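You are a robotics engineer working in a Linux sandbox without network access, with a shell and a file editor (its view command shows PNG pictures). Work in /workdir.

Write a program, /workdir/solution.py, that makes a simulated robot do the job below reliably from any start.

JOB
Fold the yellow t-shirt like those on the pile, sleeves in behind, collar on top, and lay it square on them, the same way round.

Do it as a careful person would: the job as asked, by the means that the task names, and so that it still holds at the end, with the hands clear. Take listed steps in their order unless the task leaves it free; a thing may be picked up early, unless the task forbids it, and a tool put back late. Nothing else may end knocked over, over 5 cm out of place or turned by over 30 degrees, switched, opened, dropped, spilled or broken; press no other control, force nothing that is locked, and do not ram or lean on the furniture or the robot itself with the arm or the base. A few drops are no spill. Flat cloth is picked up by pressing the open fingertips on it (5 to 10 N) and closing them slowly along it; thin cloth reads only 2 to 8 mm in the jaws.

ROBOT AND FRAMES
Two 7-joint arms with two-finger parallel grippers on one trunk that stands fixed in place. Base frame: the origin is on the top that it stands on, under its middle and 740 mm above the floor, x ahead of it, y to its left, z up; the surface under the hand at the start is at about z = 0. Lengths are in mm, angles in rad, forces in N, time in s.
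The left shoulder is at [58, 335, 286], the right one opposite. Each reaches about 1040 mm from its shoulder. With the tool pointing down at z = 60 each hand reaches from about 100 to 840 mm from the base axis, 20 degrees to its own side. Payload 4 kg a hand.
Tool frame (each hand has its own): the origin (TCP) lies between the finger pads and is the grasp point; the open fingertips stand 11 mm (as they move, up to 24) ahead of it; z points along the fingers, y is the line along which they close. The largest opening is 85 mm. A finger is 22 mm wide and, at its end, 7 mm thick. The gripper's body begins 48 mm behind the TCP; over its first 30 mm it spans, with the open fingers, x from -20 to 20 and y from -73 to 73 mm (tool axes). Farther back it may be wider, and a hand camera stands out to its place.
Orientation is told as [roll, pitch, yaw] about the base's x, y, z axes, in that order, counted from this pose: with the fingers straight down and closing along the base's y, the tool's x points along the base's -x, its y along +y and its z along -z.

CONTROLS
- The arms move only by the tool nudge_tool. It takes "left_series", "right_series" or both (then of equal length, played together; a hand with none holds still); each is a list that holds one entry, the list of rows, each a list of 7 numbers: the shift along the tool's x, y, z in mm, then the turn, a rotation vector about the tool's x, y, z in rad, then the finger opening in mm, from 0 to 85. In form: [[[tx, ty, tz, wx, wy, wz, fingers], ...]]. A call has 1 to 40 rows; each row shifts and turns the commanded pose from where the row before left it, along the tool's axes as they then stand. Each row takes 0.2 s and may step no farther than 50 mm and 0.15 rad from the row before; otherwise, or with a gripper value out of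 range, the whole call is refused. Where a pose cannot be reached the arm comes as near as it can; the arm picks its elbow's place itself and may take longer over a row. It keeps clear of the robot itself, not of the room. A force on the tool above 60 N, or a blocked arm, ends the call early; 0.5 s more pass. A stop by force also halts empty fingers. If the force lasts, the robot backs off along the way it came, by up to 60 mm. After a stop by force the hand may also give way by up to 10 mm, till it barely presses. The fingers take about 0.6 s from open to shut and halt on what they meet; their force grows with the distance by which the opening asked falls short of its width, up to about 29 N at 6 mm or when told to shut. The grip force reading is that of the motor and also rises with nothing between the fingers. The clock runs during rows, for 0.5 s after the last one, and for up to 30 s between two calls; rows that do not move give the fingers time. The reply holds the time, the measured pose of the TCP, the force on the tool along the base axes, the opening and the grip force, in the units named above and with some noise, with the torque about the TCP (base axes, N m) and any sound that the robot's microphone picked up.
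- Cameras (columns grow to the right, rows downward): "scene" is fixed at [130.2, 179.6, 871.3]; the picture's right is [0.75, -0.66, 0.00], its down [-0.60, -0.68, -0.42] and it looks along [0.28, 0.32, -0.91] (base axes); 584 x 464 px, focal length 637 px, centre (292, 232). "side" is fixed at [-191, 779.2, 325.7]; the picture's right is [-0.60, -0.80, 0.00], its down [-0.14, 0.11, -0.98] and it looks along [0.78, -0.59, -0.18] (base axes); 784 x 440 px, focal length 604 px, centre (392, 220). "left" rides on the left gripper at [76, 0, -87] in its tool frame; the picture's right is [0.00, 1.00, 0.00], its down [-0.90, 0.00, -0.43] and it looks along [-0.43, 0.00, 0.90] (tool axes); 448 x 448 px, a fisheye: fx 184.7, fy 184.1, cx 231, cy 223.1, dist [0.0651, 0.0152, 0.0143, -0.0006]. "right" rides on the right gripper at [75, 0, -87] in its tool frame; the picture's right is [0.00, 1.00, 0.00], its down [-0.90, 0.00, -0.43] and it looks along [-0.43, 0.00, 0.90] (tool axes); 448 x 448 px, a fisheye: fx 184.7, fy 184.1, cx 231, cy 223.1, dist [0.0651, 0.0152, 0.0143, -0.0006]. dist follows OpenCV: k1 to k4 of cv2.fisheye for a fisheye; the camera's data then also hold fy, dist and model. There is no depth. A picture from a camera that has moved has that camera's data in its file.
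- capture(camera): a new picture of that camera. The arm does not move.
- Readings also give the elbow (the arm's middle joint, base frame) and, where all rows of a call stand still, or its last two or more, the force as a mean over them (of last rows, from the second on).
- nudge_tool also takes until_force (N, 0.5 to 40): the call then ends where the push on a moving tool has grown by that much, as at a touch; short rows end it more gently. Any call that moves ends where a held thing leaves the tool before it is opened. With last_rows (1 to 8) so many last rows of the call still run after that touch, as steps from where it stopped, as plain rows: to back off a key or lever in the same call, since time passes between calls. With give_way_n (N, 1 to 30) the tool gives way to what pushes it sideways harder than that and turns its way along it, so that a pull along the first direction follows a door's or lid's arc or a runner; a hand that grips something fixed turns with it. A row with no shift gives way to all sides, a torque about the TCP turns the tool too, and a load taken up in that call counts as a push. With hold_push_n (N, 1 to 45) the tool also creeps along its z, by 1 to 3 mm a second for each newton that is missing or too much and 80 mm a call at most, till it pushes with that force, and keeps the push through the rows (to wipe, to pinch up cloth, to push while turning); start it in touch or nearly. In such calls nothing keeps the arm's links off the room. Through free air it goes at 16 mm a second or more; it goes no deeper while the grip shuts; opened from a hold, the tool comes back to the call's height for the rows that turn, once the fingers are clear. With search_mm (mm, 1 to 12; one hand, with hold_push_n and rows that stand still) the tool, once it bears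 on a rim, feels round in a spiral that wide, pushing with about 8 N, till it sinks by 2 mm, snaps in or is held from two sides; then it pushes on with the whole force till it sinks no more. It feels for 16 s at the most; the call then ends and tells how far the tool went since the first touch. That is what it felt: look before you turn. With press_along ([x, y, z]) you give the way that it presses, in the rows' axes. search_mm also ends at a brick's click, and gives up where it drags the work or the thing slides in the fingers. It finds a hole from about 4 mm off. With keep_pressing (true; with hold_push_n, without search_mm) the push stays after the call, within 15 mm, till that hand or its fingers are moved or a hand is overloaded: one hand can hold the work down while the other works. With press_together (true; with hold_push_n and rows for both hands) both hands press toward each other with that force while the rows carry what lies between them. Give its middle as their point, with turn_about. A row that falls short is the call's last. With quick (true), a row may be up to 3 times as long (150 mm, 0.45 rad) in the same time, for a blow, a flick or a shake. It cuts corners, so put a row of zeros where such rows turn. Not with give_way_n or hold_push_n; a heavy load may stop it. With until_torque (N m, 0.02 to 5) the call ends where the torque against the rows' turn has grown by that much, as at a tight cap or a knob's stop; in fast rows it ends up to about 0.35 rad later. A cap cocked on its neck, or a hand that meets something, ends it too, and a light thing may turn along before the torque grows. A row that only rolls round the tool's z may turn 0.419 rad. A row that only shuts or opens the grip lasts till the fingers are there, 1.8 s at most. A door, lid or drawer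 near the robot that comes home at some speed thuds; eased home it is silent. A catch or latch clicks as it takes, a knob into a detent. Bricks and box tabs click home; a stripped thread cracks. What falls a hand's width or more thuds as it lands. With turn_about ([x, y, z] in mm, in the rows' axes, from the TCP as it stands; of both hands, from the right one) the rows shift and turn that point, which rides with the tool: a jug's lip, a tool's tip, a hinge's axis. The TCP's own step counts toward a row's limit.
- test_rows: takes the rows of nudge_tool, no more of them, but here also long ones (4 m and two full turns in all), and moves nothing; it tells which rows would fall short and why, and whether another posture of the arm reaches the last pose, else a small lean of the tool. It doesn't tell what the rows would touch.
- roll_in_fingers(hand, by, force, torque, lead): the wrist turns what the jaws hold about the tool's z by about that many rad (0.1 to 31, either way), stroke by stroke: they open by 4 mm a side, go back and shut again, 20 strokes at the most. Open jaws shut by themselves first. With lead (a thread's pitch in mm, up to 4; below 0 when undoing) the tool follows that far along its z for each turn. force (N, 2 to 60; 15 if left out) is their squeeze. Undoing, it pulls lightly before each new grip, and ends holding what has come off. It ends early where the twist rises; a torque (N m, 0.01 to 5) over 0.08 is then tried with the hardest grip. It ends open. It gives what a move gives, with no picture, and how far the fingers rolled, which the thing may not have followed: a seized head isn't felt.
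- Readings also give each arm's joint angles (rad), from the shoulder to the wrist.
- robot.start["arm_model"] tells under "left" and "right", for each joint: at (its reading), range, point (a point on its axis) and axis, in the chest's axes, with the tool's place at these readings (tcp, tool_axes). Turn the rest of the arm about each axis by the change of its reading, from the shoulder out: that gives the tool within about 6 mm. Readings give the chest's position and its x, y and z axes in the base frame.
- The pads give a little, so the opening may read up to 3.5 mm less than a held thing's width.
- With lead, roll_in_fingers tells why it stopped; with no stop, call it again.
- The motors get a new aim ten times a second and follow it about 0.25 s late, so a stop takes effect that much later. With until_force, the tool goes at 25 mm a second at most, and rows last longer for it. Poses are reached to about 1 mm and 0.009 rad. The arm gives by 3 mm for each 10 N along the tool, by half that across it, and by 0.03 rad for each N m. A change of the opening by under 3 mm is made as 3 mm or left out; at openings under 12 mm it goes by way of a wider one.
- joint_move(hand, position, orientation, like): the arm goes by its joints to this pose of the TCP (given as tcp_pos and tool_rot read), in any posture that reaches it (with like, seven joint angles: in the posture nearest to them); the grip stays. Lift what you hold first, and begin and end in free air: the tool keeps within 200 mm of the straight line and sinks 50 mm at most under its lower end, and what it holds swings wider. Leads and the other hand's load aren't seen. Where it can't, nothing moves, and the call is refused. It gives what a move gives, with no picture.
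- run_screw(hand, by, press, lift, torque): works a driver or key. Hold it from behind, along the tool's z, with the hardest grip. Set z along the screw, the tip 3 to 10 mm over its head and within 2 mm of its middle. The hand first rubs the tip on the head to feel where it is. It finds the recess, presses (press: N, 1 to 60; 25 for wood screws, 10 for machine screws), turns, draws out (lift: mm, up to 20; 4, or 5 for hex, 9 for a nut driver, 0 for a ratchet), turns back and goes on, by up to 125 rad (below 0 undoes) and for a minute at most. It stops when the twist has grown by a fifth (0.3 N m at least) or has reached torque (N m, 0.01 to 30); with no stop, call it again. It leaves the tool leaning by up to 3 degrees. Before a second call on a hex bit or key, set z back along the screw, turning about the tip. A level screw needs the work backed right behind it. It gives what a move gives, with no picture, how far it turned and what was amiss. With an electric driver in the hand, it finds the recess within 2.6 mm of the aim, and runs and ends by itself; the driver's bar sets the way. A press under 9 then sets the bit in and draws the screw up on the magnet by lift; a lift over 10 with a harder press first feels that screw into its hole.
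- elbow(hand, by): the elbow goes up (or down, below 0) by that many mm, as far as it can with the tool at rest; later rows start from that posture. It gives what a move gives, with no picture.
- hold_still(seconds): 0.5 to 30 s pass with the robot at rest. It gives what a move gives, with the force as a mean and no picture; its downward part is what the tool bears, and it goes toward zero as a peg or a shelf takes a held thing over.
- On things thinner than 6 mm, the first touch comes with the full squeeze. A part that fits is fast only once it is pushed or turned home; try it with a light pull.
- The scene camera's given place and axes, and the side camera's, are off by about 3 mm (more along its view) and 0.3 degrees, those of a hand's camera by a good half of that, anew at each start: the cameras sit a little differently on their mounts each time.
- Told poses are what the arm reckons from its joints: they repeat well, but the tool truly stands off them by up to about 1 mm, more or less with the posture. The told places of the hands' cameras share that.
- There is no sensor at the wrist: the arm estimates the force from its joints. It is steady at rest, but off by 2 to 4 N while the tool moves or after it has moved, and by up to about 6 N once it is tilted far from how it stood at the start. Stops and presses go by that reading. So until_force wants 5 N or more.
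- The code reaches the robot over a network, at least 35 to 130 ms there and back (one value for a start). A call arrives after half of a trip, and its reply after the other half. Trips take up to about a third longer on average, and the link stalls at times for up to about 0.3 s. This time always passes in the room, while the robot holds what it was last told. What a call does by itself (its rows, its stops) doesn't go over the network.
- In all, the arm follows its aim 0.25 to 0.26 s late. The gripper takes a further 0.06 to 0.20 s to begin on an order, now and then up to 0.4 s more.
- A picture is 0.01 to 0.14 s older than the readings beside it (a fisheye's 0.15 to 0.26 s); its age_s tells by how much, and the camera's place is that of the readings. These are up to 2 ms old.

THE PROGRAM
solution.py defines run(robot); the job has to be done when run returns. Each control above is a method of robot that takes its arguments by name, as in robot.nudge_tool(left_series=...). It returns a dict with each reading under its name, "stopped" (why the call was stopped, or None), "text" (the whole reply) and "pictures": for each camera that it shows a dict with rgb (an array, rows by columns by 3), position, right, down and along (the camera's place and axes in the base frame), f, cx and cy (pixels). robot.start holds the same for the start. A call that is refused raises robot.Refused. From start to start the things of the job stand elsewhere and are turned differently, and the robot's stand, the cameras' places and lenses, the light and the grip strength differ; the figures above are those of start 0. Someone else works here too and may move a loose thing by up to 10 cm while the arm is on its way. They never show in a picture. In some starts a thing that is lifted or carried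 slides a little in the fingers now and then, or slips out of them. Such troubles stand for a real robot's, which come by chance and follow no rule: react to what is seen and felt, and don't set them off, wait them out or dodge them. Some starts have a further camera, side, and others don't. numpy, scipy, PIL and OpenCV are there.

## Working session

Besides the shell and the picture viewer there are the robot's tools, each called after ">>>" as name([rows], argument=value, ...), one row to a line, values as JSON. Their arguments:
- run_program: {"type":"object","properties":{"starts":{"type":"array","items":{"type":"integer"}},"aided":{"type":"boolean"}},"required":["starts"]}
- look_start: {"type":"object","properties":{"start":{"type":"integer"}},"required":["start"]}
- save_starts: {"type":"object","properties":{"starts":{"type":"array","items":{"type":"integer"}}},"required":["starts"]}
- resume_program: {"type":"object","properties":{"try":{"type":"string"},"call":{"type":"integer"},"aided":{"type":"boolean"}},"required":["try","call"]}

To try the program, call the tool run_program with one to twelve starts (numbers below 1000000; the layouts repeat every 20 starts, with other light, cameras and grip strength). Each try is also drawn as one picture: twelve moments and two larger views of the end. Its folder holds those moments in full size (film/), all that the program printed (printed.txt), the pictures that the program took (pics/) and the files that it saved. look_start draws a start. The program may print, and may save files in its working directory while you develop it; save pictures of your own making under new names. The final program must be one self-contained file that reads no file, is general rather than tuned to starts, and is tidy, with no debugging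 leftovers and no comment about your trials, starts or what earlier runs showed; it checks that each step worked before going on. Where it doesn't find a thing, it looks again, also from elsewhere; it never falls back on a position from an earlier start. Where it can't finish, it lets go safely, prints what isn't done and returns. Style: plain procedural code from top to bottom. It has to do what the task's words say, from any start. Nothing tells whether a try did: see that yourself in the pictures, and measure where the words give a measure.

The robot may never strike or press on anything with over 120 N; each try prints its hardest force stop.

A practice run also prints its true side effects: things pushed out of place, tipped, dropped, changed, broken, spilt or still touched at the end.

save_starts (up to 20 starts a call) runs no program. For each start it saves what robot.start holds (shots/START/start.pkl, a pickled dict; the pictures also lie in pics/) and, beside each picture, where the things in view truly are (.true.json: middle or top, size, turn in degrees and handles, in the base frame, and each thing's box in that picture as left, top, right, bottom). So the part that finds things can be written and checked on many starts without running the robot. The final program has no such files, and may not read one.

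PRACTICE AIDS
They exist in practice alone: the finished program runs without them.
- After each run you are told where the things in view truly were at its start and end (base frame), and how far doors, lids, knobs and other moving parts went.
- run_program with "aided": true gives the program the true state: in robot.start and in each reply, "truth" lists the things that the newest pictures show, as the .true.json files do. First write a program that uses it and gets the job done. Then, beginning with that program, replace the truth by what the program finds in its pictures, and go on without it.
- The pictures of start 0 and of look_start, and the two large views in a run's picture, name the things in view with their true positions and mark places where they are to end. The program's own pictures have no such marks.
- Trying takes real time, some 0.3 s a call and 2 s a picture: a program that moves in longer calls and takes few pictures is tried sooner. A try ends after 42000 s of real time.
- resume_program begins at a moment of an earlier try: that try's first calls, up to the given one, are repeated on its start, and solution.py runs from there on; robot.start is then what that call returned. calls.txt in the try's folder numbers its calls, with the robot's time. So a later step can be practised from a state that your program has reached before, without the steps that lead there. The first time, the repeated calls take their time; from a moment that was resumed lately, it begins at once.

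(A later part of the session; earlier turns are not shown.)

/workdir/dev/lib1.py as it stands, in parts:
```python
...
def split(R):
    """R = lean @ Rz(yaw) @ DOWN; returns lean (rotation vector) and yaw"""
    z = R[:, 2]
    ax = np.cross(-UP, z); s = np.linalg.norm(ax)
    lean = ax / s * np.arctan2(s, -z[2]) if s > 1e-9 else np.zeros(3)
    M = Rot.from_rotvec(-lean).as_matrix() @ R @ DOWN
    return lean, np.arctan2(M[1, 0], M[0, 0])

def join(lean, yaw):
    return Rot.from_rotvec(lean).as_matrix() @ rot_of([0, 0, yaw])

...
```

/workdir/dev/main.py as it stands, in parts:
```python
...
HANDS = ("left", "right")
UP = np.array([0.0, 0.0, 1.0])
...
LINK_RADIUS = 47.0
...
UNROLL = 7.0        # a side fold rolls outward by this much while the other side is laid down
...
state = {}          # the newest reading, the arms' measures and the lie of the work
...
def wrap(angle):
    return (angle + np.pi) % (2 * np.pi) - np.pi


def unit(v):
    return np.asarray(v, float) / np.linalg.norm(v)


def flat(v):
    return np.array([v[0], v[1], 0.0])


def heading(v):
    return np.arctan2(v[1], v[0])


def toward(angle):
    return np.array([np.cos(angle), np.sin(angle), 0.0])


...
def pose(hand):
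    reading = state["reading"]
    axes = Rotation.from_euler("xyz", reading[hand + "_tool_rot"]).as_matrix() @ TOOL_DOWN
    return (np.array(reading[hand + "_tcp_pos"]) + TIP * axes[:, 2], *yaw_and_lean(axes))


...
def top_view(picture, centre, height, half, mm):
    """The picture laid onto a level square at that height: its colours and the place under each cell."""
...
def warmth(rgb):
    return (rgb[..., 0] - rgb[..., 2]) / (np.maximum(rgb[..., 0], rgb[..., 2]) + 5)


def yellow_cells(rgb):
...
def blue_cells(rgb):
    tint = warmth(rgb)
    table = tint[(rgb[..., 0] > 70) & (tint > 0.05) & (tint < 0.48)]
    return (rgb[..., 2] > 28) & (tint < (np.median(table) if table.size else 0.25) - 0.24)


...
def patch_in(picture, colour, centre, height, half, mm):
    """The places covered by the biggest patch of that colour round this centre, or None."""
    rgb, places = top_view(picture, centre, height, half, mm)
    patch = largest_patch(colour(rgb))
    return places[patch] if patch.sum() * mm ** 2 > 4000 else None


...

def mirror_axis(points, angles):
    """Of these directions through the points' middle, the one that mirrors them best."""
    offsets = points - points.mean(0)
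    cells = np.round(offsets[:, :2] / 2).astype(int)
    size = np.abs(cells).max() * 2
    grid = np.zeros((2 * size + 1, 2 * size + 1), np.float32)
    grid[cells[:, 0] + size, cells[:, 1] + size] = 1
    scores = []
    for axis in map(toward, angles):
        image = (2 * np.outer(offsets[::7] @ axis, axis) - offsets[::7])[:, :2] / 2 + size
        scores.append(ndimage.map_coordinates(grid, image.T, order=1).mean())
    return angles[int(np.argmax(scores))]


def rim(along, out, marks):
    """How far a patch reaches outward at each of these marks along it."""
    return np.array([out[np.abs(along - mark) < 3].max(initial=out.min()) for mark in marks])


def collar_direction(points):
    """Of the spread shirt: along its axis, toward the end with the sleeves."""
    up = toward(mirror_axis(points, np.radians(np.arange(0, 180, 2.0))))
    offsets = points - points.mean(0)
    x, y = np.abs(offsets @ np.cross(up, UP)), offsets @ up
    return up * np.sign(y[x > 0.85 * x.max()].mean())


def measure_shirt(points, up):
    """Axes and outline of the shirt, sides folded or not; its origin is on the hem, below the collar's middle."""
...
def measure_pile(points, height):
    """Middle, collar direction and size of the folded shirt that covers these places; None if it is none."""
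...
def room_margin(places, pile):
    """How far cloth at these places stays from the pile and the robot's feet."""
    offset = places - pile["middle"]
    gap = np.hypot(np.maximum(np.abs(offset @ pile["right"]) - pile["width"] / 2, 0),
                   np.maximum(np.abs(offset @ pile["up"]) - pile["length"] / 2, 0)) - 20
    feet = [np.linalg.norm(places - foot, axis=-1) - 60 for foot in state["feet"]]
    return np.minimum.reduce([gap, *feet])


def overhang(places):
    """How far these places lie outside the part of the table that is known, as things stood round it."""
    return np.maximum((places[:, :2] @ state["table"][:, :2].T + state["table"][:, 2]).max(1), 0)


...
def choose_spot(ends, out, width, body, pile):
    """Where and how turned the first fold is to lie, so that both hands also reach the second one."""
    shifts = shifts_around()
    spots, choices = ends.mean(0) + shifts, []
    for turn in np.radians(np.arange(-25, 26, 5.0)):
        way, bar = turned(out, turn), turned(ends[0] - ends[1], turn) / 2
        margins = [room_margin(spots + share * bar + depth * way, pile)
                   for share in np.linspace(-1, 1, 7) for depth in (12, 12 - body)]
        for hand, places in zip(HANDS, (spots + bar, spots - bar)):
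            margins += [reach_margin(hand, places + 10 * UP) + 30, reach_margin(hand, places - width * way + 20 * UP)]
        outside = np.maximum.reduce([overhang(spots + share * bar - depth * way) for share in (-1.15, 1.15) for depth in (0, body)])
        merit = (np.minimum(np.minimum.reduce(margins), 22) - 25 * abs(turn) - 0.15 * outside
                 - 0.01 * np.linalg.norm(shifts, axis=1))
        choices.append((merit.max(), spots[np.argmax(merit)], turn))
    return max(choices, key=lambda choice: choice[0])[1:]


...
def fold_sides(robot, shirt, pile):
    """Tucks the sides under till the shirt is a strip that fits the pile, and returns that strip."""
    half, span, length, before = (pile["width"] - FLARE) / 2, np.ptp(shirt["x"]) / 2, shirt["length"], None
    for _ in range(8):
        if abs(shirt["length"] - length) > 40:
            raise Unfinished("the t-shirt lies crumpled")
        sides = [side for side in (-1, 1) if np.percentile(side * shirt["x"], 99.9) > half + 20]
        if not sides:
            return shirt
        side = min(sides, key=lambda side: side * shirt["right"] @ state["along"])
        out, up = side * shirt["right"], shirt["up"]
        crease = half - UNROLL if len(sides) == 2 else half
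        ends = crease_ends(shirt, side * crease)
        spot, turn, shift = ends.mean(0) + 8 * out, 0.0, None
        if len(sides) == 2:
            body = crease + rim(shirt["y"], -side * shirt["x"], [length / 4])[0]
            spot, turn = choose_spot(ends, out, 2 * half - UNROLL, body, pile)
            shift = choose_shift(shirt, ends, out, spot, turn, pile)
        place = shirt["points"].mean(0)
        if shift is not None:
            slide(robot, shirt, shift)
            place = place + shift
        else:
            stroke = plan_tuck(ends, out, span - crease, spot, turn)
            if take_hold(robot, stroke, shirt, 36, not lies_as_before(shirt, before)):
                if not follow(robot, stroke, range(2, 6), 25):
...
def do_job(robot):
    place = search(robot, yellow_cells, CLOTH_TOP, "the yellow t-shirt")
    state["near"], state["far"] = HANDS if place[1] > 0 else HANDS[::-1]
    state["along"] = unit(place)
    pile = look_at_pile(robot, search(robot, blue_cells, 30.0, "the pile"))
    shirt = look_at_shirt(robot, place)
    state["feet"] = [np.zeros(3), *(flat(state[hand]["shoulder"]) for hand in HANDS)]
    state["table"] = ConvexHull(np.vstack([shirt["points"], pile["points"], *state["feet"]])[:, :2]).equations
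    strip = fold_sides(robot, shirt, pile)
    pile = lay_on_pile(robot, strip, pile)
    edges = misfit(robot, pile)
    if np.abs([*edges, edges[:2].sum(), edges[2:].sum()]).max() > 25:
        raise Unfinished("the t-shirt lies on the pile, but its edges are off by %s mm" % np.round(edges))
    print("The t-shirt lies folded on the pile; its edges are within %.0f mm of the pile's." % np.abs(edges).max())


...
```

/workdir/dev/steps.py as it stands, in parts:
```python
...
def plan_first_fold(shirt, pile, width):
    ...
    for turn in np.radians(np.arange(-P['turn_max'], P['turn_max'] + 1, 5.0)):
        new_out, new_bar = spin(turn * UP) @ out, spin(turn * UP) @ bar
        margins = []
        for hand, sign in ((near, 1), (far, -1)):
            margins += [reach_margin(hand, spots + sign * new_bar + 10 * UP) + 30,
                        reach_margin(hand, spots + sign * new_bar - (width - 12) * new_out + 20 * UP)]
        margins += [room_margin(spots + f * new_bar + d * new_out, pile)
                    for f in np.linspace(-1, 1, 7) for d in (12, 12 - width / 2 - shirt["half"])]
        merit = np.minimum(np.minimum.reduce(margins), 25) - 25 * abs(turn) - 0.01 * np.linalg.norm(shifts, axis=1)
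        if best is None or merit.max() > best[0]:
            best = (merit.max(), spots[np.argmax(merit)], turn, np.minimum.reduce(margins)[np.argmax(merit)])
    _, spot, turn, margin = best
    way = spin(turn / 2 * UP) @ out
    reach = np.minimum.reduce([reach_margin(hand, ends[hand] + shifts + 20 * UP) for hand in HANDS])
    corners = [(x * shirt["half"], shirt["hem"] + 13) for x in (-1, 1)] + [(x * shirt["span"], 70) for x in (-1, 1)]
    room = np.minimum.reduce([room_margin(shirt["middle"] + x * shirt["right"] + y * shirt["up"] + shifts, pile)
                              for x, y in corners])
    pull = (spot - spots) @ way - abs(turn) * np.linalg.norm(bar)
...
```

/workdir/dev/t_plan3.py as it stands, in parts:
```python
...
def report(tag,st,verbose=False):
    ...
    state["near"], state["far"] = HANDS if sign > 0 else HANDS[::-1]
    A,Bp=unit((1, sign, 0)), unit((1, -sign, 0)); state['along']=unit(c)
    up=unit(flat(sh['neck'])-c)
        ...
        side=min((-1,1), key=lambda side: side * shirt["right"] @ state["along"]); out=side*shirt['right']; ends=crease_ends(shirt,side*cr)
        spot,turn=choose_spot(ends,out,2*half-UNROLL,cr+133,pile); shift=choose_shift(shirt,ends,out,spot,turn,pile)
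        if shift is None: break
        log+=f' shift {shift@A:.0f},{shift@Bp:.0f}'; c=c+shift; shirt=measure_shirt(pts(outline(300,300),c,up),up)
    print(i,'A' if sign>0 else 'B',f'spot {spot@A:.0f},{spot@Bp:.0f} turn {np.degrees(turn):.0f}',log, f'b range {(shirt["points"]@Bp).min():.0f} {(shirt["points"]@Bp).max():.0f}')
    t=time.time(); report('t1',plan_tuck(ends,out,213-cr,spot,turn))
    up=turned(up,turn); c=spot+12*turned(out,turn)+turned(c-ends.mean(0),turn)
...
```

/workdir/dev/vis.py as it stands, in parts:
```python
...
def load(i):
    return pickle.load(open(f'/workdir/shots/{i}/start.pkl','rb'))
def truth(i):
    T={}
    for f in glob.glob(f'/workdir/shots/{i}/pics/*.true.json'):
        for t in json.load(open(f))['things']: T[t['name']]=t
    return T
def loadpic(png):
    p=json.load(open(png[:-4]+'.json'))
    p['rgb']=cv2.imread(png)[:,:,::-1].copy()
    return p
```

```bash
cd /workdir; cat > dev/t_blue.py <<'E'
import sys, os; sys.path.insert(0,'/workdir/dev')
import numpy as np
from vis import load, truth
exec(open('/workdir/dev/main.py').read())
ims=[]
for i in (1014,14,1010,1007,1004,1017,1019,1000):
    s=load(i); T=truth(i); tb=T.get('folded blue t-shirt'); c=flat(tb['centre'] if tb else (101,147))
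    rgb,pl=top_view(s['pictures']['scene'],c*0.6,30,240,2.0); m=blue_cells(rgb)
    d=np.linalg.norm(pl-c,axis=-1); tint=warmth(rgb); tab=np.median(rgb[(rgb[...,0]>70)&(tint>0.05)&(tint<0.48)],0)
    oth=m&(d>130)
    print(i,'table',tab.round(),'pile/table',(np.percentile(rgb[d<60],(5,50),axis=0)/tab).round(2).tolist(),'other',oth.sum(),(np.percentile(rgb[oth],(50,95),axis=0)/tab).round(2).tolist() if oth.any() else '')
    im=np.clip(rgb[::-1,:,::-1]*1.2,0,255).astype(np.uint8).copy(); im2=im.copy(); im2[m[::-1]]=(0,0,255); ims.append(np.vstack([im,im2]))
cv2.imwrite('/workdir/pics/m.png',np.hstack(ims))
E
python3 dev/t_blue.py
```

```text
1014 table [149. 124.  96.] pile/table [[0.0, 0.0, 0.0], [0.0, 0.0, 0.0]] other 582 [[0.26, 0.29, 0.39], [0.39, 0.44, 0.58]]
14 table [135. 110.  92.] pile/table [[0.19, 0.26, 0.35], [0.23, 0.34, 0.46]] other 525 [[0.26, 0.28, 0.37], [0.29, 0.31, 0.41]]
1010 table [145. 124. 102.] pile/table [[0.25, 0.35, 0.47], [0.32, 0.47, 0.64]] other 10 [[0.28, 0.31, 0.39], [0.32, 0.36, 0.46]]
1007 table [166. 139. 116.] pile/table [[0.28, 0.38, 0.48], [0.37, 0.51, 0.66]] other 7 [[0.27, 0.3, 0.38], [0.3, 0.34, 0.42]]
1004 table [172. 142. 108.] pile/table [[0.28, 0.37, 0.46], [0.36, 0.49, 0.63]] other 90 [[0.28, 0.3, 0.39], [0.35, 0.38, 0.5]]
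1017 table [166. 141. 113.] pile/table [[0.25, 0.33, 0.41], [0.33, 0.45, 0.58]] other 3 [[0.19, 0.2, 0.26], [0.2, 0.21, 0.27]]
1019 table [168. 141. 117.] pile/table [[0.24, 0.33, 0.43], [0.31, 0.43, 0.56]] other 0 
1000 table [138. 115.  89.] pile/table [[0.22, 0.31, 0.41], [0.28, 0.4, 0.54]] other 0 
```

View /workdir/pics/m.png

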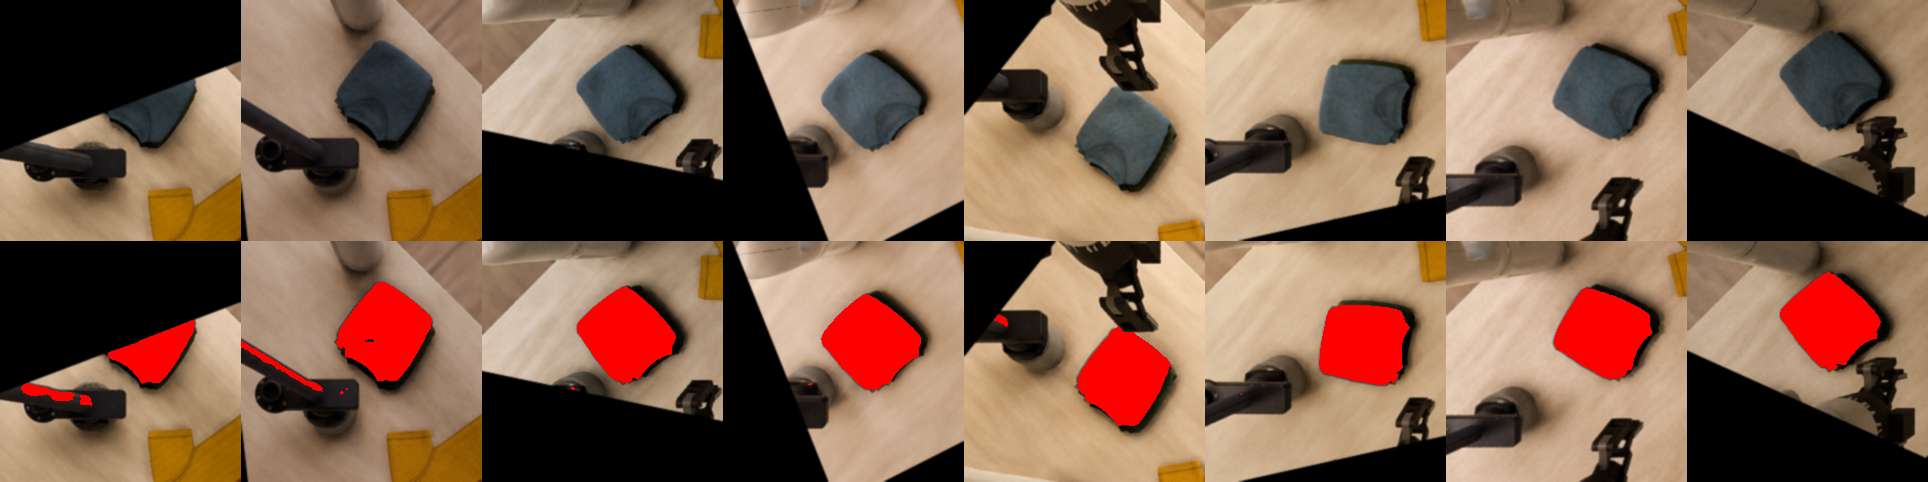

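```bash
cd /workdir; python3 - <<'E'
s=open('dev/main.py').read()
def rep(a,b):
    global s
    assert s.count(a)==1,(s.count(a),a)
    s=s.replace(a,b)
rep('''stays from the pile and the robot's feet."""''','''stays from the pile, the robot's feet and the table's known limits."""''')
rep('''    return np.minimum.reduce([gap, *feet])


def overhang(places):
    """How far these places lie outside the part of the table that is known, as things stood round it."""
    return np.maximum((places[:, :2] @ state["table"][:, :2].T + state["table"][:, 2]).max(1), 0)
''','''    across = places @ np.cross(UP, state["along"])
    return np.minimum.reduce([gap, *feet, across - state["table"][0], state["table"][1] - across])
''')
rep('''        outside = np.maximum.reduce([overhang(spots + share * bar - depth * way) for share in (-1.15, 1.15) for depth in (0, body)])
        merit = (np.minimum(np.minimum.reduce(margins), 22) - 25 * abs(turn) - 0.15 * outside
                 - 0.01 * np.linalg.norm(shifts, axis=1))
''','''        merit = np.minimum(np.minimum.reduce(margins), 25) - 25 * abs(turn) - 0.01 * np.linalg.norm(shifts, axis=1)
''')
rep('''    table = tint[(rgb[..., 0] > 70) & (tint > 0.05) & (tint < 0.48)]
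    return (rgb[..., 2] > 28) & (tint < (np.median(table) if table.size else 0.25) - 0.24)
''','''    bare = (rgb[..., 0] > 70) & (tint > 0.05) & (tint < 0.48)
    table = np.median(rgb[bare], axis=0) if bare.any() else np.array([160.0, 140.0, 120.0])
    return (rgb[..., 2] > 28) & (tint < warmth(table) - 0.24) & (rgb[..., 1] / table[1] > 1.16 * rgb[..., 0] / table[0])
''')
rep('''def mirror_axis(points, angles):''','''def table_direction(pictures, place):
    """Of the directions square to the table's grain and edges, the one that leads toward this place."""
    total = 0
    for picture in pictures:
        rgb, _ = top_view(picture, place, 0.0, 450, 2.0)
        bare = ndimage.binary_erosion((rgb[..., 0] > 50) & (warmth(rgb) > 0.05) & ~yellow_cells(rgb), iterations=6)
        grey = np.log(rgb.sum(-1) + 10)
        slope = ndimage.gaussian_filter(grey, 1.5, order=(0, 1)) + 1j * ndimage.gaussian_filter(grey, 1.5, order=(1, 0))
        grain = ndimage.gaussian_filter(np.minimum(np.abs(slope), 0.01) * np.exp(2j * np.angle(slope)), 5)
        total += np.sum((np.abs(grain) * np.exp(2j * np.angle(grain)))[bare])
    return toward(heading(place) + wrap(np.angle(total) - 4 * heading(place)) / 4)


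def mirror_axis(points, angles):''')
rep('''    state["along"] = unit(place)
''','''    state["along"] = table_direction([robot.start["pictures"][camera] for camera in ("scene", *HANDS)], place)
''')
rep('''    state["table"] = ConvexHull(np.vstack([shirt["points"], pile["points"], *state["feet"]])[:, :2]).equations
''','''    across = np.vstack([*state["feet"], shirt["points"], pile["points"]]) @ np.cross(UP, state["along"])
    state["table"] = (min(across.min(), across[:3].min() - LINK_RADIUS), max(across.max(), across[:3].max() + LINK_RADIUS))
''')
open('dev/main.py','w').write(s)
t=open('dev/t_plan3.py').read()
t=t.replace("state['along']=unit(c)","state['along']=table_direction([s['pictures'][n] for n in ('scene',*HANDS)],c)")
import re
t=re.sub(r'    state\["table"\] = .*\n','''    across = np.vstack([*state["feet"], shirt["points"]]) @ np.cross(UP, state["along"])
    state["table"] = (min(across.min(), across[:3].min() - LINK_RADIUS), max(across.max(), across[:3].max() + LINK_RADIUS))
''',t)
t=t.replace("t=time.time(); report('t1'","if 0: report('t1'").replace("{(shirt[\"points\"]@Bp).max():.0f}')","{(shirt[\"points\"]@Bp).max():.0f}',end='')")
open('dev/t_plan3.py','w').write(t)
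E
export OMP_NUM_THREADS=1 OPENBLAS_NUM_THREADS=1; (python3 dev/t_plan3.py 0 1 2 3 4 5 6 7 8 9 > /tmp/a.txt & python3 dev/t_plan3.py 10 11 12 13 14 15 16 17 18 19 > /tmp/b.txt; wait); cat /tmp/a.txt /tmp/b.txt | sed 's/reach/r/g; s/side/s/g; s/range//g' | cut -c1-260; python3 dev/t_dir.py | awk '{printf "%s:%s ", $1,$14}'
```

```text
0 A spot 427,85 turn -25  shift -57,57 b  -82 288  folded b  -78 292  dr: hands 8 arms 31 | r 14 arm 19 post 252 s 0.25>0.32 fw -0.35 tw 1.2 | r 54 arm 20 post 20 s -0.15>-0.10 fw -0.03 tw 0.9
1 A spot 418,90 turn -25  shift -11,147 b  -72 306  folded b  -76 294  dr: hands 8 arms 51 | r 14 arm 39 post 182 s 0.17>0.08 fw -0.42 tw 1.8 | r 79 arm 50 post 20 s -0.22>-0.15 fw 0.00 tw 0.6
2 A spot 423,79 turn -10  shift 11,68 shift -6,62 b  -114 260  folded b  -85 286  dr: hands 8 arms 43 | r 14 arm 50 post 172 s 0.16>0.05 fw -0.40 tw 1.9 | r 71 arm 42 post 20 s -0.22>-0.17 fw 0.03 tw 0.7
3 B spot 440,-73 turn 25  shift -57,-79 b  -199 159  folded b  -232 163  dr: hands 7 arms 14 | r 30 arm 79 post 235 s 0.28>0.27 fw 0.29 tw 1.6 | r 15 arm 18 post 85 s -0.11>-0.13 fw 0.29 tw 1.0
4 B spot 434,64 turn 25  b  -114 247  folded b  -102 291  dr: hands 8 arms 28 | r 35 arm 56 post 218 s 0.21>0.22 fw 0.29 tw 1.4 | r 15 arm 27 post 20 s -0.18>-0.18 fw 0.25 tw 1.0
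5 A spot 403,127 turn -15  shift -28,51 b  -80 281  folded b  -40 328  dr: hands 8 arms 21 | r 15 arm 131 post 233 s 0.20>0.22 fw 0.28 tw 1.0 | r 99 arm 20 post 36 s -0.20>-0.20 fw 0.18 tw 1.4
6 B spot 423,78 turn 15  b  -53 308  folded b  -93 297  dr: hands 8 arms 44 | r 57 arm 111 post 164 s 0.19>0.19 fw 0.30 tw 2.2 | r 75 arm 43 post 67 s -0.20>-0.20 fw 0.29 tw 0.7
7 A spot 420,97 turn -25  shift -34,170 b  -76 298  folded b  -68 302  dr: hands 8 arms 30 | r 15 arm 43 post 179 s 0.29>0.29 fw -0.30 tw 1.4 | r 50 arm 30 post 20 s -0.10>-0.00 fw 0.03 tw 0.8
8 A spot 421,94 turn -10  shift -28,51 b  -92 279  folded b  -70 300  dr: hands 8 arms 21 | r 15 arm 84 post 246 s 0.25>0.32 fw 0.19 tw 0.9 | r 61 arm 19 post 34 s -0.15>-0.10 fw -0.24 tw 1.3
9 A spot 399,134 turn -20  shift -40,175 b  -67 318  folded b  -35 327  dr: hands 8 arms 68 | r 15 arm 21 post 202 s 0.29>0.29 fw -0.40 tw 1.4 | r 82 arm 62 post 20 s -0.10>-0.01 fw 0.04 tw 0.7
10 A spot 438,21 turn -5  b  -192 197  folded b  -139 231  dr: hands 8 arms 21 | r 15 arm 20 post 185 s 0.32>0.36 fw -0.37 tw 1.3 | r 16 arm 20 post 20 s -0.07>0.08 fw 0.01 tw 1.0
11 B spot 428,84 turn 10  shift 102,11 b  -60 316  folded b  -86 305  dr: hands 8 arms 34 | r 108 arm 133 post 132 s 0.25>0.24 fw 0.24 tw 2.0 | r 15 arm 33 post 44 s -0.15>-0.10 fw 0.44 tw 0.8
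12 A spot 432,55 turn -10  shift -23,79 b  -139 239  folded b  -107 263  dr: hands 8 arms 21 | r 15 arm 112 post 224 s 0.21>0.25 fw 0.13 tw 1.1 | r 46 arm 20 post 20 s -0.18>-0.16 fw 0.23 tw 1.4
13 B spot 426,86 turn 20  shift 34,-23 b  -69 291  folded b  -87 302  dr: hands 8 arms 44 | r 115 arm 151 post 191 s 0.20>0.20 fw 0.34 tw 1.7 | r 15 arm 43 post 68 s -0.19>-0.20 fw 0.34 tw 0.7
14 B spot 421,99 turn 25  shift 215,23 b  -67 309  folded b  -75 312  dr: hands 8 arms 27 | r 91 arm 103 post 24 s 0.39>0.35 fw 0.28 tw 2.3 | r 13 arm 26 post 20 s 0.02>0.17 fw 0.66 tw 1.1
15 B spot 425,79 turn 15  b  -75 285  folded b  -93 297  dr: hands 8 arms 43 | r 59 arm 118 post 184 s 0.19>0.19 fw 0.30 tw 1.8 | r 33 arm 43 post 29 s -0.20>-0.20 fw 0.29 tw 0.7
16 A spot 427,75 turn -20  shift -6,164 b  -105 252  folded b  -88 282  dr: hands 8 arms 40 | r 14 arm 41 post 168 s 0.17>0.07 fw -0.44 tw 1.9 | r 65 arm 39 post 20 s -0.22>-0.17 fw -0.05 tw 0.7
17 A spot 422,97 turn -10  shift 0,45 shift -17,40 b  -100 269  folded b  -68 303  dr: hands 8 arms 51 | r 15 arm 57 post 128 s 0.14>-0.01 fw -0.24 tw 2.4 | r 80 arm 50 post 19 s -0.24>-0.17 fw 0.07 tw 0.6
18 B spot 431,81 turn 20  shift -57,-23 b  -53 301  folded b  -89 302  dr: hands 8 arms 38 | r 111 arm 145 post 233 s 0.19>0.20 fw 0.30 tw 1.2 | r 15 arm 37 post 53 s -0.20>-0.20 fw 0.27 tw 1.1
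19 A spot 428,73 turn -20  shift -40,85 b  -107 250  folded b  -90 280  dr: hands 8 arms 36 | r 15 arm 31 post 241 s 0.20>0.20 fw -0.34 tw 1.4 | r 58 arm 35 post 20 s -0.19>-0.15 fw 0.16 tw 0.7
0:0 1:2 2:1 3:5 4:9 5:2 6:7 7:4 8:1 9:2 10:2 11:2 12:3 13:0 14:7 15:5 16:4 17:4 18:2 19:1 1000:7 1001:2 1002:2 1003:3 1004:6 1005:3 1006:3 1007:1 1008:1 1009:1 1010:1 1011:6 1012:1 1013:2 1014:52 1015:2 1016:6 1017:3 1018:2 1019:8 
```

```bash
cd /workdir; python3 - <<'E'
s=open('dev/main.py').read()
def rep(a,b):
    global s
    assert s.count(a)==1,(s.count(a),a)
    s=s.replace(a,b)
rep('''    half, span, length, before = (pile["width"] - FLARE) / 2, np.ptp(shirt["x"]) / 2, shirt["length"], None
''','''    half, span, length = (pile["width"] - FLARE) / 2, np.ptp(shirt["x"]) / 2, shirt["length"]
    before = goal = None
''')
rep('''            spot, turn = choose_spot(ends, out, 2 * half - UNROLL, body, pile)
''','''            goal = goal or choose_spot(ends, out, 2 * half - UNROLL, body, pile)
            spot, turn = goal[0], wrap(goal[1] - heading(out))
''')
rep('''choices.append((merit.max(), spots[np.argmax(merit)], turn))''','''choices.append((merit.max(), spots[np.argmax(merit)], heading(way)))''')
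rep('''"""Where and how turned the first fold is to lie, so''','''"""Where the first fold is to lie and which way it is to face, so''')
open('dev/main.py','w').write(s)
t=open('dev/t_plan3.py').read()
t=t.replace("spot,turn=choose_spot(ends,out,2*half-UNROLL,cr+133,pile);","goal=goal or choose_spot(ends,out,2*half-UNROLL,cr+133,pile); spot,turn=goal[0],wrap(goal[1]-heading(out));").replace("log=''","log=''; goal=None")
open('dev/t_plan3.py','w').write(t)
E
cat > dev/wrap.py <<'E'


import time as _time, sys as _sys
_T = [_time.time()]
_keep = keep
def _names(n=3, d=2):
    f = _sys._getframe(d); names = []
    while f and len(names) < n and f.f_code.co_name != '<module>':
        if not f.f_code.co_name.startswith('_'): names.append(f.f_code.co_name)
        f = f.f_back
    return '<'.join(names)
def keep(reply):
    _keep(reply)
    r = reply
    out = f"[{r['time_s']:.1f}] {_names()} real {_time.time()-_T[0]:.0f}"
    for h in HANDS:
        p, y, l = pose(h)
        out += f" | {h[0]} {np.round(p).astype(int).tolist()} y{y:.2f} l{np.linalg.norm(l):.2f} Fz{r[h+'_ft_force'][2]} w{r[h+'_grip_width']} q137={r[h+'_joint angles'][0]:.1f},{r[h+'_joint angles'][2]:.1f},{r[h+'_joint angles'][6]:.1f}"
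    for l in r['text'].split('\n'):
        if l.strip() and not l.startswith(('left_', 'right_', 'chest', 'time_s')) and 'joints allow' not in l and 'so far' not in l: out += f"\n    !! [{r['time_s']:.0f}] " + l
    print(out)
    return reply

def _side(robot):
    try:
        robot.capture(camera='side')
    except robot.Refused:
        pass

def _log(name, show, after=None):
    inner = globals()[name]
    def _w(*a, **k):
        r = inner(*a, **k)
        print('#', name, show(r, *a))
        if after: after(a[0])
        return r
    globals()[name] = _w

def _shirt(s, *a):
    L = s['length']; m = [20, L / 2 - 10, L - 50]
    return 'origin %s up %.1f len %.0f L %s R %s' % (s['origin'][:2].round(), np.degrees(heading(s['up'])), L, rim(s['y'], -s['x'], m).round(), rim(s['y'], s['x'], m).round()) + ' max %.0f %.0f' % (-s['x'].min(), s['x'].max())
def _pile(p, *a):
    return p and 'middle %s dir %.1f size %.0f %.0f top %.0f' % (p['middle'][:2].round(), np.degrees(heading(p['up'])) - 90, p['width'], p['length'], p['top'])
_log('look_at_shirt', _shirt)
_log('look_at_pile', _pile)
_log('glimpse_pile', _pile)
_log('has_moved', lambda r, *a: r)
_log('choose_shift', lambda r, *a: r)
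_log('take_hold', lambda r, *a: (r, [state['reading'][h + '_grip_width'] for h in HANDS]))
_log('follow', lambda r, *a: (r, list(a[2])[-1], [state['reading'][h + '_grip_width'] for h in HANDS]), _side)
_log('misfit', lambda r, *a: r.round(), _side)
_run = run
def run(robot):
    global FLARE
    FLARE = (12.0, 22.0)[int(robot.start['left_tcp_pos'][0] * 10) % 2]
    print('# FLARE', FLARE, list(robot.start['pictures']))
    _run(robot)
E
cat dev/main.py dev/wrap.py > solution.py; python3 -c "import solution"; python3 -m pyflakes dev/main.py 2>/dev/null; python3 dev/t_plan3.py 2 17 | cut -c1-100
python3 - <<'E'
import sys; sys.path.insert(0,'/workdir/dev')
import solution as S, numpy as np, glob
from vis import loadpic
for run,ns in (('008_start3',(16,41,69)),('008_start17',(17,43,72)),('008_start10',(16,41,70))):
    up=None
    for n in ns:
        p=loadpic(glob.glob(f'runs/{run}/pics/{n:03d}_*.png')[0]); c=S.flat(p['position'])
        P=S.patch_in(p,S.yellow_cells,c,6,360,1.5); up=S.collar_direction(P) if up is None else up
        s=S.measure_shirt(P,up if n==ns[0] or run!='008_start3' else S.unit((-0.33,-0.94,0))); print(run,S._shirt(s))
    p=loadpic(glob.glob(f'runs/{run}/pics/002_*.png')[0]); print(S._pile(S.measure_pile(S.patch_in(p,S.blue_cells,S.flat(p['position']),32,220,1.0),32)))
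E
```

```text
2 A spot 440,17 turn -15  shift 11,68 b range -176 197  folded b range -143 226  dr: hands 8 arms 22
17 A spot 434,52 turn -15  shift 0,45 b range -139 230  folded b range -109 261  dr: hands 8 arms 31
008_start3 origin [ 539. -306.] up -132.7 len 348 L [132. 133. 152.] R [132. 133. 150.] max 212 212
008_start3 origin [ 382. -223.] up -109.1 len 349 L [132. 133. 154.] R [85. 86. 82.] max 212 86
008_start3 origin [ 441. -244.] up -110.4 len 348 L [73. 75. 80.] R [110. 113. 109.] max 80 113
middle [274. -83.] dir -247.4 size 165 177 top 40
008_start17 origin [372. 466.] up -50.6 len 344 L [130. 130. 151.] R [129. 130. 150.] max 208 208
008_start17 origin [343. 391.] up -61.3 len 343 L [129. 131. 156.] R [77. 78. 74.] max 211 78
008_start17 origin [392. 413.] up -60.3 len 341 L [78. 81. 82.] R [94. 95. 90.] max 83 95
middle [184.  85.] dir -98.3 size 163 176 top 40
008_start10 origin [376. 460.] up -62.7 len 349 L [130. 131. 150.] R [132. 132. 151.] max 212 212
008_start10 origin [352. 409.] up -63.4 len 347 L [126. 129. 147.] R [81. 85. 81.] max 210 85
008_start10 origin [406. 436.] up -64.2 len 346 L [77. 77. 82.] R [109. 108. 104.] max 82 110
middle [106. 130.] dir -141.6 size 165 177 top 40
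```

>>> run_program(starts=[20,22,23,24,25,27,28,29,31,34,36,37])

```text
start 20: the program ran to its end; ended at 142 s after 85 calls; force stops 0; side effects: none; picture: runs/011_start20/film.png
truly, at the start (base frame, mm): yellow t-shirt middle [484.0, 409.0, 2.0], its own corners (two of the hem, then the upper outer ends) [[426.0, 627.0, 2.0], [258.0, 417.0, 4.0], [422.0, 191.0, 3.0], [683.0, 517.0, 3.0]], the middle of its top edge [610.0, 308.0, 2.0], 100% lying open; folded blue t-shirt middle [147.0, 190.0, 30.0], turned -140.0 degrees; folded green t-shirt middle [152.0, 183.0, 10.0], turned -143.0 degrees
truly, at the end (base frame, mm): yellow t-shirt middle [144.0, 198.0, 53.0], its own corners (two of the hem, then the upper outer ends) [[227.0, 178.0, 52.0], [162.0, 123.0, 47.0], [180.0, 165.0, 45.0], [152.0, 143.0, 55.0]], the middle of its top edge [207.0, 132.0, 42.0], 29% lying open; folded blue t-shirt middle [147.0, 190.0, 30.0], turned -140.0 degrees; folded green t-shirt middle [152.0, 183.0, 10.0], turned -143.0 degrees
, 99] y0.48 l0.32 Fz-1.4 w44.3 q137=0.1,0.2,-0.2 | r [342, -47, 200] y0.78 l0.00 Fz1.2 w85.2 q137=1.1,0.4,0.1
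[108.9] move<take_hold<lay_on_pile real 957 | l [465, 308, 99] y0.48 l0.32 Fz-1.0 w44.3 q137=0.1,0.2,-0.2 | r [369, 259, 102] y0.48 l0.14 Fz-0.3 w44.0 q137=1.3,0.5,-0.5
[109.8] move<take_hold<lay_on_pile real 958 | l [466, 308, 51] y0.48 l0.34 Fz0.0 w44.3 q137=0.1,0.2,-0.2 | r [370, 258, 49] y0.48 l0.13 Fz1.1 w44.0 q137=1.3,0.4,-0.4
# has_moved False
[111.1] move<take_hold<lay_on_pile real 970 | l [465, 308, 8] y0.48 l0.34 Fz0.4 w44.3 q137=0.0,0.2,-0.2 | r [369, 258, 8] y0.48 l0.13 Fz0.4 w44.0 q137=1.3,0.4,-0.4
[119.9] take_hold<lay_on_pile<do_job real 1248 | l [465, 307, 6] y0.48 l0.33 Fz8.8 w6.5 q137=0.1,0.2,-0.2 | r [371, 261, 4] y0.47 l0.13 Fz8.3 w6.8 q137=1.3,0.4,-0.5
# take_hold (True, [6.5, 6.8])
[120.8] move<follow<lay_on_pile real 1282 | l [463, 308, 35] y0.48 l0.33 Fz-2.7 w5.9 q137=0.1,0.2,-0.2 | r [369, 257, 34] y0.48 l0.13 Fz-0.6 w6.5 q137=1.3,0.4,-0.5
# follow (True, 2, [5.9, 6.5])
[126.3] move<follow<lay_on_pile real 1419 | l [264, 133, 217] y0.70 l0.32 Fz-1.3 w5.9 q137=0.4,0.0,-1.0 | r [181, 63, 217] y0.70 l0.14 Fz0.7 w6.5 q137=1.7,0.5,-0.5
# follow (True, 10, [5.9, 6.5])
[130.5] move<follow<lay_on_pile real 1558 | l [140, 278, 53] y0.71 l0.53 Fz6.8 w5.9 q137=0.2,0.1,-0.6 | r [59, 210, 52] y0.70 l0.12 Fz1.8 w6.5 q137=1.8,0.3,-0.7
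# follow (True, 17, [5.9, 6.5])
# has_moved False
[135.6] move<let_go<lay_on_pile real 1702 | l [135, 286, 135] y0.71 l0.49 Fz-2.1 w27.9 q137=1.1,1.1,-0.4 | r [53, 217, 135] y0.71 l0.14 Fz-0.9 w28.5 q137=1.8,0.3,-0.7
[136.7] move<misfit<do_job real 1702 | l [206, 357, 195] y0.70 l0.50 Fz-1.8 w27.9 q137=0.9,1.3,-0.2 | r [53, 217, 135] y0.71 l0.14 Fz-0.8 w28.5 q137=1.8,0.3,-0.7
[138.8] move<park<misfit real 1704 | l [224, 391, 196] y0.72 l0.43 Fz-1.4 w85.2 q137=0.9,1.5,0.1 | r [53, 217, 135] y0.71 l0.14 Fz-0.8 w28.5 q137=1.8,0.3,-0.7
    !! [139] left hand out of reach, approached as far as the arm can: row 2 (row 2: the arm would meet the other arm; short by 33.0 mm and 0.052 rad)
[140.8] move<look_over<misfit real 1706 | l [225, 391, 196] y0.72 l0.43 Fz-1.3 w85.2 q137=0.9,1.5,0.1 | r [133, 116, 227] y1.41 l0.00 Fz-2.0 w85.2 q137=1.5,0.2,0.1
[141.9] look_over<misfit<do_job real 1707 | l [225, 391, 196] y0.72 l0.43 Fz-1.3 w85.2 q137=0.9,1.5,0.1 | r [132, 116, 226] y1.41 l0.00 Fz-2.3 w85.2 q137=1.5,0.2,0.1
# misfit [12. -7.  6.  5.]
The t-shirt lies folded on the pile; its edges are within 12 mm of the pile's.

start 22: the program ran to its end; ended at 158 s after 87 calls; force stops 0; side effects: none; picture: runs/011_start22/film.png
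truly, at the start (base frame, mm): yellow t-shirt middle [367.0, 437.0, 2.0], its own corners (two of the hem, then the upper outer ends) [[364.0, 663.0, 2.0], [150.0, 501.0, 4.0], [254.0, 241.0, 3.0], [587.0, 493.0, 3.0]], the middle of its top edge [464.0, 309.0, 2.0], 100% lying open; folded blue t-shirt middle [160.0, 120.0, 30.0], turned -112.0 degrees; folded green t-shirt middle [172.0, 124.0, 10.0], turned -114.0 degrees
truly, at the end (base frame, mm): yellow t-shirt middle [147.0, 128.0, 52.0], its own corners (two of the hem, then the upper outer ends) [[234.0, 145.0, 49.0], [188.0, 46.0, 47.0], [201.0, 138.0, 46.0], [206.0, 107.0, 47.0]], the middle of its top edge [227.0, 97.0, 42.0], 30% lying open; folded blue t-shirt middle [160.0, 119.0, 30.0], turned -112.0 degrees; folded green t-shirt middle [172.0, 124.0, 10.0], turned -114.0 degrees
 Fz0.6 w44.4 q137=0.1,0.2,-0.3 | r [362, 258, 100] y0.50 l0.22 Fz-0.7 w43.9 q137=1.3,0.2,-0.6
[115.3] move<take_hold<lay_on_pile real 963 | l [461, 313, 50] y0.51 l0.17 Fz2.5 w44.4 q137=0.1,0.2,-0.3 | r [362, 257, 50] y0.50 l0.24 Fz-0.7 w43.9 q137=1.3,0.2,-0.7
# has_moved False
[116.7] move<take_hold<lay_on_pile real 973 | l [462, 313, 8] y0.50 l0.17 Fz2.8 w44.4 q137=0.1,0.2,-0.2 | r [361, 258, 8] y0.50 l0.23 Fz-0.3 w43.9 q137=1.3,0.2,-0.7
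[126.9] take_hold<lay_on_pile<do_job real 1261 | l [462, 312, 4] y0.49 l0.17 Fz6.7 w7.2 q137=0.1,0.2,-0.2 | r [365, 262, 6] y0.50 l0.23 Fz7.6 w7.7 q137=1.2,0.2,-0.7
# take_hold (True, [7.2, 7.7])
[128.1] move<follow<lay_on_pile real 1295 | l [461, 313, 38] y0.50 l0.18 Fz1.5 w6.7 q137=0.1,0.2,-0.3 | r [361, 256, 33] y0.51 l0.22 Fz-0.8 w7.7 q137=1.3,0.2,-0.7
[128.9] move<follow<lay_on_pile real 1312 | l [463, 313, 40] y0.50 l0.18 Fz1.5 w6.7 q137=0.1,0.2,-0.3 | r [362, 258, 40] y0.50 l0.22 Fz-1.5 w7.7 q137=1.2,0.2,-0.7
# follow (True, 2, [6.7, 7.7])
[134.4] move<follow<lay_on_pile real 1452 | l [292, 132, 217] y1.19 l0.19 Fz-1.3 w6.5 q137=0.5,-0.0,-1.6 | r [250, 25, 216] y1.20 l0.22 Fz-0.7 w7.2 q137=1.0,-0.0,0.2
# follow (True, 10, [6.5, 7.2])
[138.7] move<follow<lay_on_pile real 1584 | l [111, 204, 50] y1.20 l0.45 Fz11.6 w6.0 q137=0.6,-0.1,-1.6 | r [70, 98, 50] y1.19 l0.20 Fz5.3 w7.2 q137=1.7,0.1,-0.6
# follow (True, 17, [6.0, 7.2])
# has_moved False
[147.9] move<let_go<lay_on_pile real 1808 | l [107, 205, 131] y1.19 l0.30 Fz0.8 w28.3 q137=0.7,-0.1,-1.8 | r [63, 100, 131] y1.19 l0.19 Fz-0.8 w28.1 q137=1.6,-0.0,-0.5
[149.1] move<misfit<do_job real 1809 | l [178, 276, 191] y1.19 l0.30 Fz1.0 w28.3 q137=0.4,0.2,-1.4 | r [63, 99, 131] y1.19 l0.19 Fz-0.8 w28.1 q137=1.6,-0.0,-0.5
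[152.5] move<park<misfit real 1812 | l [343, 613, 202] y0.79 l0.01 Fz-0.6 w85.2 q137=-0.3,0.6,0.2 | r [63, 99, 131] y1.19 l0.19 Fz-0.8 w28.1 q137=1.6,-0.0,-0.5
[154.9] settle<park<misfit real 1814 | l [343, 611, 202] y0.79 l0.01 Fz2.7 w85.2 q137=-0.8,-0.0,-0.0 | r [63, 99, 131] y1.19 l0.19 Fz-0.8 w28.1 q137=1.6,-0.0,-0.5
[156.3] move<look_over<misfit real 1815 | l [343, 611, 202] y0.79 l0.01 Fz2.8 w85.2 q137=-0.8,-0.0,-0.0 | r [142, 49, 222] y1.36 l0.01 Fz-0.6 w85.2 q137=1.3,-0.1,0.0
[157.4] look_over<misfit<do_job real 1816 | l [343, 611, 202] y0.79 l0.01 Fz2.8 w85.2 q137=-0.8,-0.0,-0.0 | r [142, 50, 222] y1.36 l0.00 Fz-0.6 w85.2 q137=1.3,-0.1,-0.0
# misfit [15.  4.  5. -7.]
The t-shirt lies folded on the pile; its edges are within 15 mm of the pile's.

start 23: the program ran to its end; ended at 152 s after 85 calls; force stops 0; side effects: none; picture: runs/011_start23/film.png
truly, at the start (base frame, mm): yellow t-shirt middle [495.0, -416.0, 2.0], its own corners (two of the hem, then the upper outer ends) [[717.0, -375.0, 2.0], [521.0, -191.0, 4.0], [282.0, -338.0, 3.0], [588.0, -623.0, 3.0]], the middle of its top edge [385.0, -534.0, 2.0], 100% lying open; folded blue t-shirt middle [269.0, -84.0, 30.0], turned 113.0 degrees; folded green t-shirt middle [261.0, -86.0, 10.0], turned 110.0 degrees
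truly, at the end (base frame, mm): yellow t-shirt middle [272.0, -84.0, 54.0], its own corners (two of the hem, then the upper outer ends) [[215.0, -154.0, 46.0], [195.0, -82.0, 54.0], [225.0, -95.0, 47.0], [207.0, -90.0, 56.0]], the middle of its top edge [195.0, -118.0, 44.0], 29% lying open; folded blue t-shirt middle [270.0, -84.0, 30.0], turned 113.0 degrees; folded green t-shirt middle [261.0, -86.0, 10.0], turned 110.0 degrees
400, 101] y-0.32 l0.26 Fz1.3 w44.8 q137=-0.2,0.0,0.0
[115.5] move<take_hold<lay_on_pile real 836 | l [285, -363, 99] y-0.31 l0.16 Fz1.9 w43.5 q137=1.3,0.1,-0.9 | r [394, -400, 101] y-0.32 l0.26 Fz1.2 w44.8 q137=-0.2,0.0,0.0
[117.9] move<take_hold<lay_on_pile real 838 | l [287, -364, 65] y-0.32 l0.13 Fz1.5 w43.5 q137=1.3,0.2,-0.9 | r [394, -399, 50] y-0.31 l0.27 Fz1.9 w44.8 q137=-0.4,-0.2,-0.2
    !! [118] left hand out of reach, approached as far as the arm can: row 2 (row 2: the arm would meet the other arm; short by 14.0 mm and 0.035 rad)
# has_moved False
[119.4] move<take_hold<lay_on_pile real 851 | l [285, -364, 9] y-0.32 l0.13 Fz1.2 w43.5 q137=1.3,0.2,-1.0 | r [394, -400, 8] y-0.32 l0.27 Fz2.1 w44.8 q137=-0.4,-0.2,-0.2
[129.0] take_hold<lay_on_pile<do_job real 1153 | l [287, -366, 5] y-0.32 l0.14 Fz7.1 w7.6 q137=1.3,0.2,-1.0 | r [393, -399, 5] y-0.32 l0.27 Fz7.9 w6.8 q137=-0.4,-0.2,-0.2
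# take_hold (True, [7.6, 6.8])
[130.2] move<follow<lay_on_pile real 1179 | l [286, -364, 36] y-0.32 l0.15 Fz1.4 w7.6 q137=1.3,0.1,-0.9 | r [393, -399, 38] y-0.32 l0.26 Fz0.7 w6.5 q137=-0.4,-0.2,-0.2
# follow (True, 2, [7.6, 6.5])
[135.9] move<follow<lay_on_pile real 1320 | l [136, -82, 216] y-1.17 l0.14 Fz2.5 w7.6 q137=1.3,-0.1,-0.3 | r [181, -186, 216] y-1.17 l0.27 Fz-0.2 w6.5 q137=-0.1,-0.4,-1.2
# follow (True, 10, [7.6, 6.5])
[140.2] move<follow<lay_on_pile real 1466 | l [314, -9, 48] y-1.18 l0.33 Fz5.7 w8.1 q137=0.5,-0.3,0.7 | r [356, -111, 48] y-1.17 l0.41 Fz9.9 w4.3 q137=0.2,-0.3,-1.6
# follow (True, 17, [8.1, 4.3])
# has_moved False
[144.1] move<let_go<lay_on_pile real 1574 | l [322, -3, 132] y-1.17 l0.27 Fz0.4 w28.1 q137=0.5,-0.2,0.6 | r [367, -108, 131] y-1.18 l0.35 Fz-0.1 w28.4 q137=0.2,-0.3,-1.6
[145.3] move<misfit<do_job real 1575 | l [322, -3, 132] y-1.17 l0.27 Fz1.2 w28.1 q137=0.5,-0.2,0.6 | r [436, -181, 191] y-1.18 l0.35 Fz1.7 w28.4 q137=-0.0,-0.3,-1.4
[149.0] move<park<misfit real 1577 | l [322, -3, 132] y-1.17 l0.27 Fz1.5 w28.1 q137=0.5,-0.2,0.6 | r [336, -620, 200] y-0.81 l0.00 Fz0.9 w85.3 q137=-0.9,-0.1,-0.0
[150.6] move<look_over<misfit real 1579 | l [236, -19, 223] y-1.10 l0.01 Fz1.7 w85.3 q137=1.0,-0.2,-0.1 | r [336, -620, 200] y-0.81 l0.00 Fz1.0 w85.3 q137=-0.9,-0.1,-0.0
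[151.7] look_over<misfit<do_job real 1580 | l [237, -19, 222] y-1.10 l0.01 Fz1.8 w85.3 q137=1.0,-0.2,-0.1 | r [336, -620, 200] y-0.81 l0.00 Fz1.4 w85.3 q137=-0.9,-0.1,-0.0
# misfit [12. -2. -3.  5.]
The t-shirt lies folded on the pile; its edges are within 12 mm of the pile's.

start 24: the program ran to its end; ended at 132 s after 77 calls; force stops 0; side effects: none; picture: runs/011_start24/film.png
truly, at the start (base frame, mm): yellow t-shirt middle [447.0, -359.0, 2.0], its own corners (two of the hem, then the upper outer ends) [[672.0, -337.0, 2.0], [493.0, -137.0, 4.0], [242.0, -262.0, 3.0], [521.0, -573.0, 3.0]], the middle of its top edge [327.0, -466.0, 2.0], 100% lying open; folded blue t-shirt middle [185.0, -73.0, 30.0], turned 144.0 degrees; folded green t-shirt middle [185.0, -86.0, 10.0], turned 141.0 degrees
truly, at the end (base frame, mm): yellow t-shirt middle [188.0, -74.0, 52.0], its own corners (two of the hem, then the upper outer ends) [[180.0, -158.0, 53.0], [112.0, -105.0, 50.0], [168.0, -124.0, 46.0], [132.0, -98.0, 52.0]], the middle of its top edge [143.0, -152.0, 41.0], 30% lying open; folded blue t-shirt middle [185.0, -73.0, 30.0], turned 144.0 degrees; folded green t-shirt middle [185.0, -86.0, 10.0], turned 141.0 degrees
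66. 68. 69.] R [81. 85. 83.] max 69 85
[94.9] move<take_hold<lay_on_pile real 861 | l [346, 50, 199] y-0.78 l0.00 Fz-0.3 w85.2 q137=1.1,0.4,0.2 | r [486, -279, 100] y-0.60 l0.20 Fz0.1 w44.0 q137=-0.0,-0.1,-0.6
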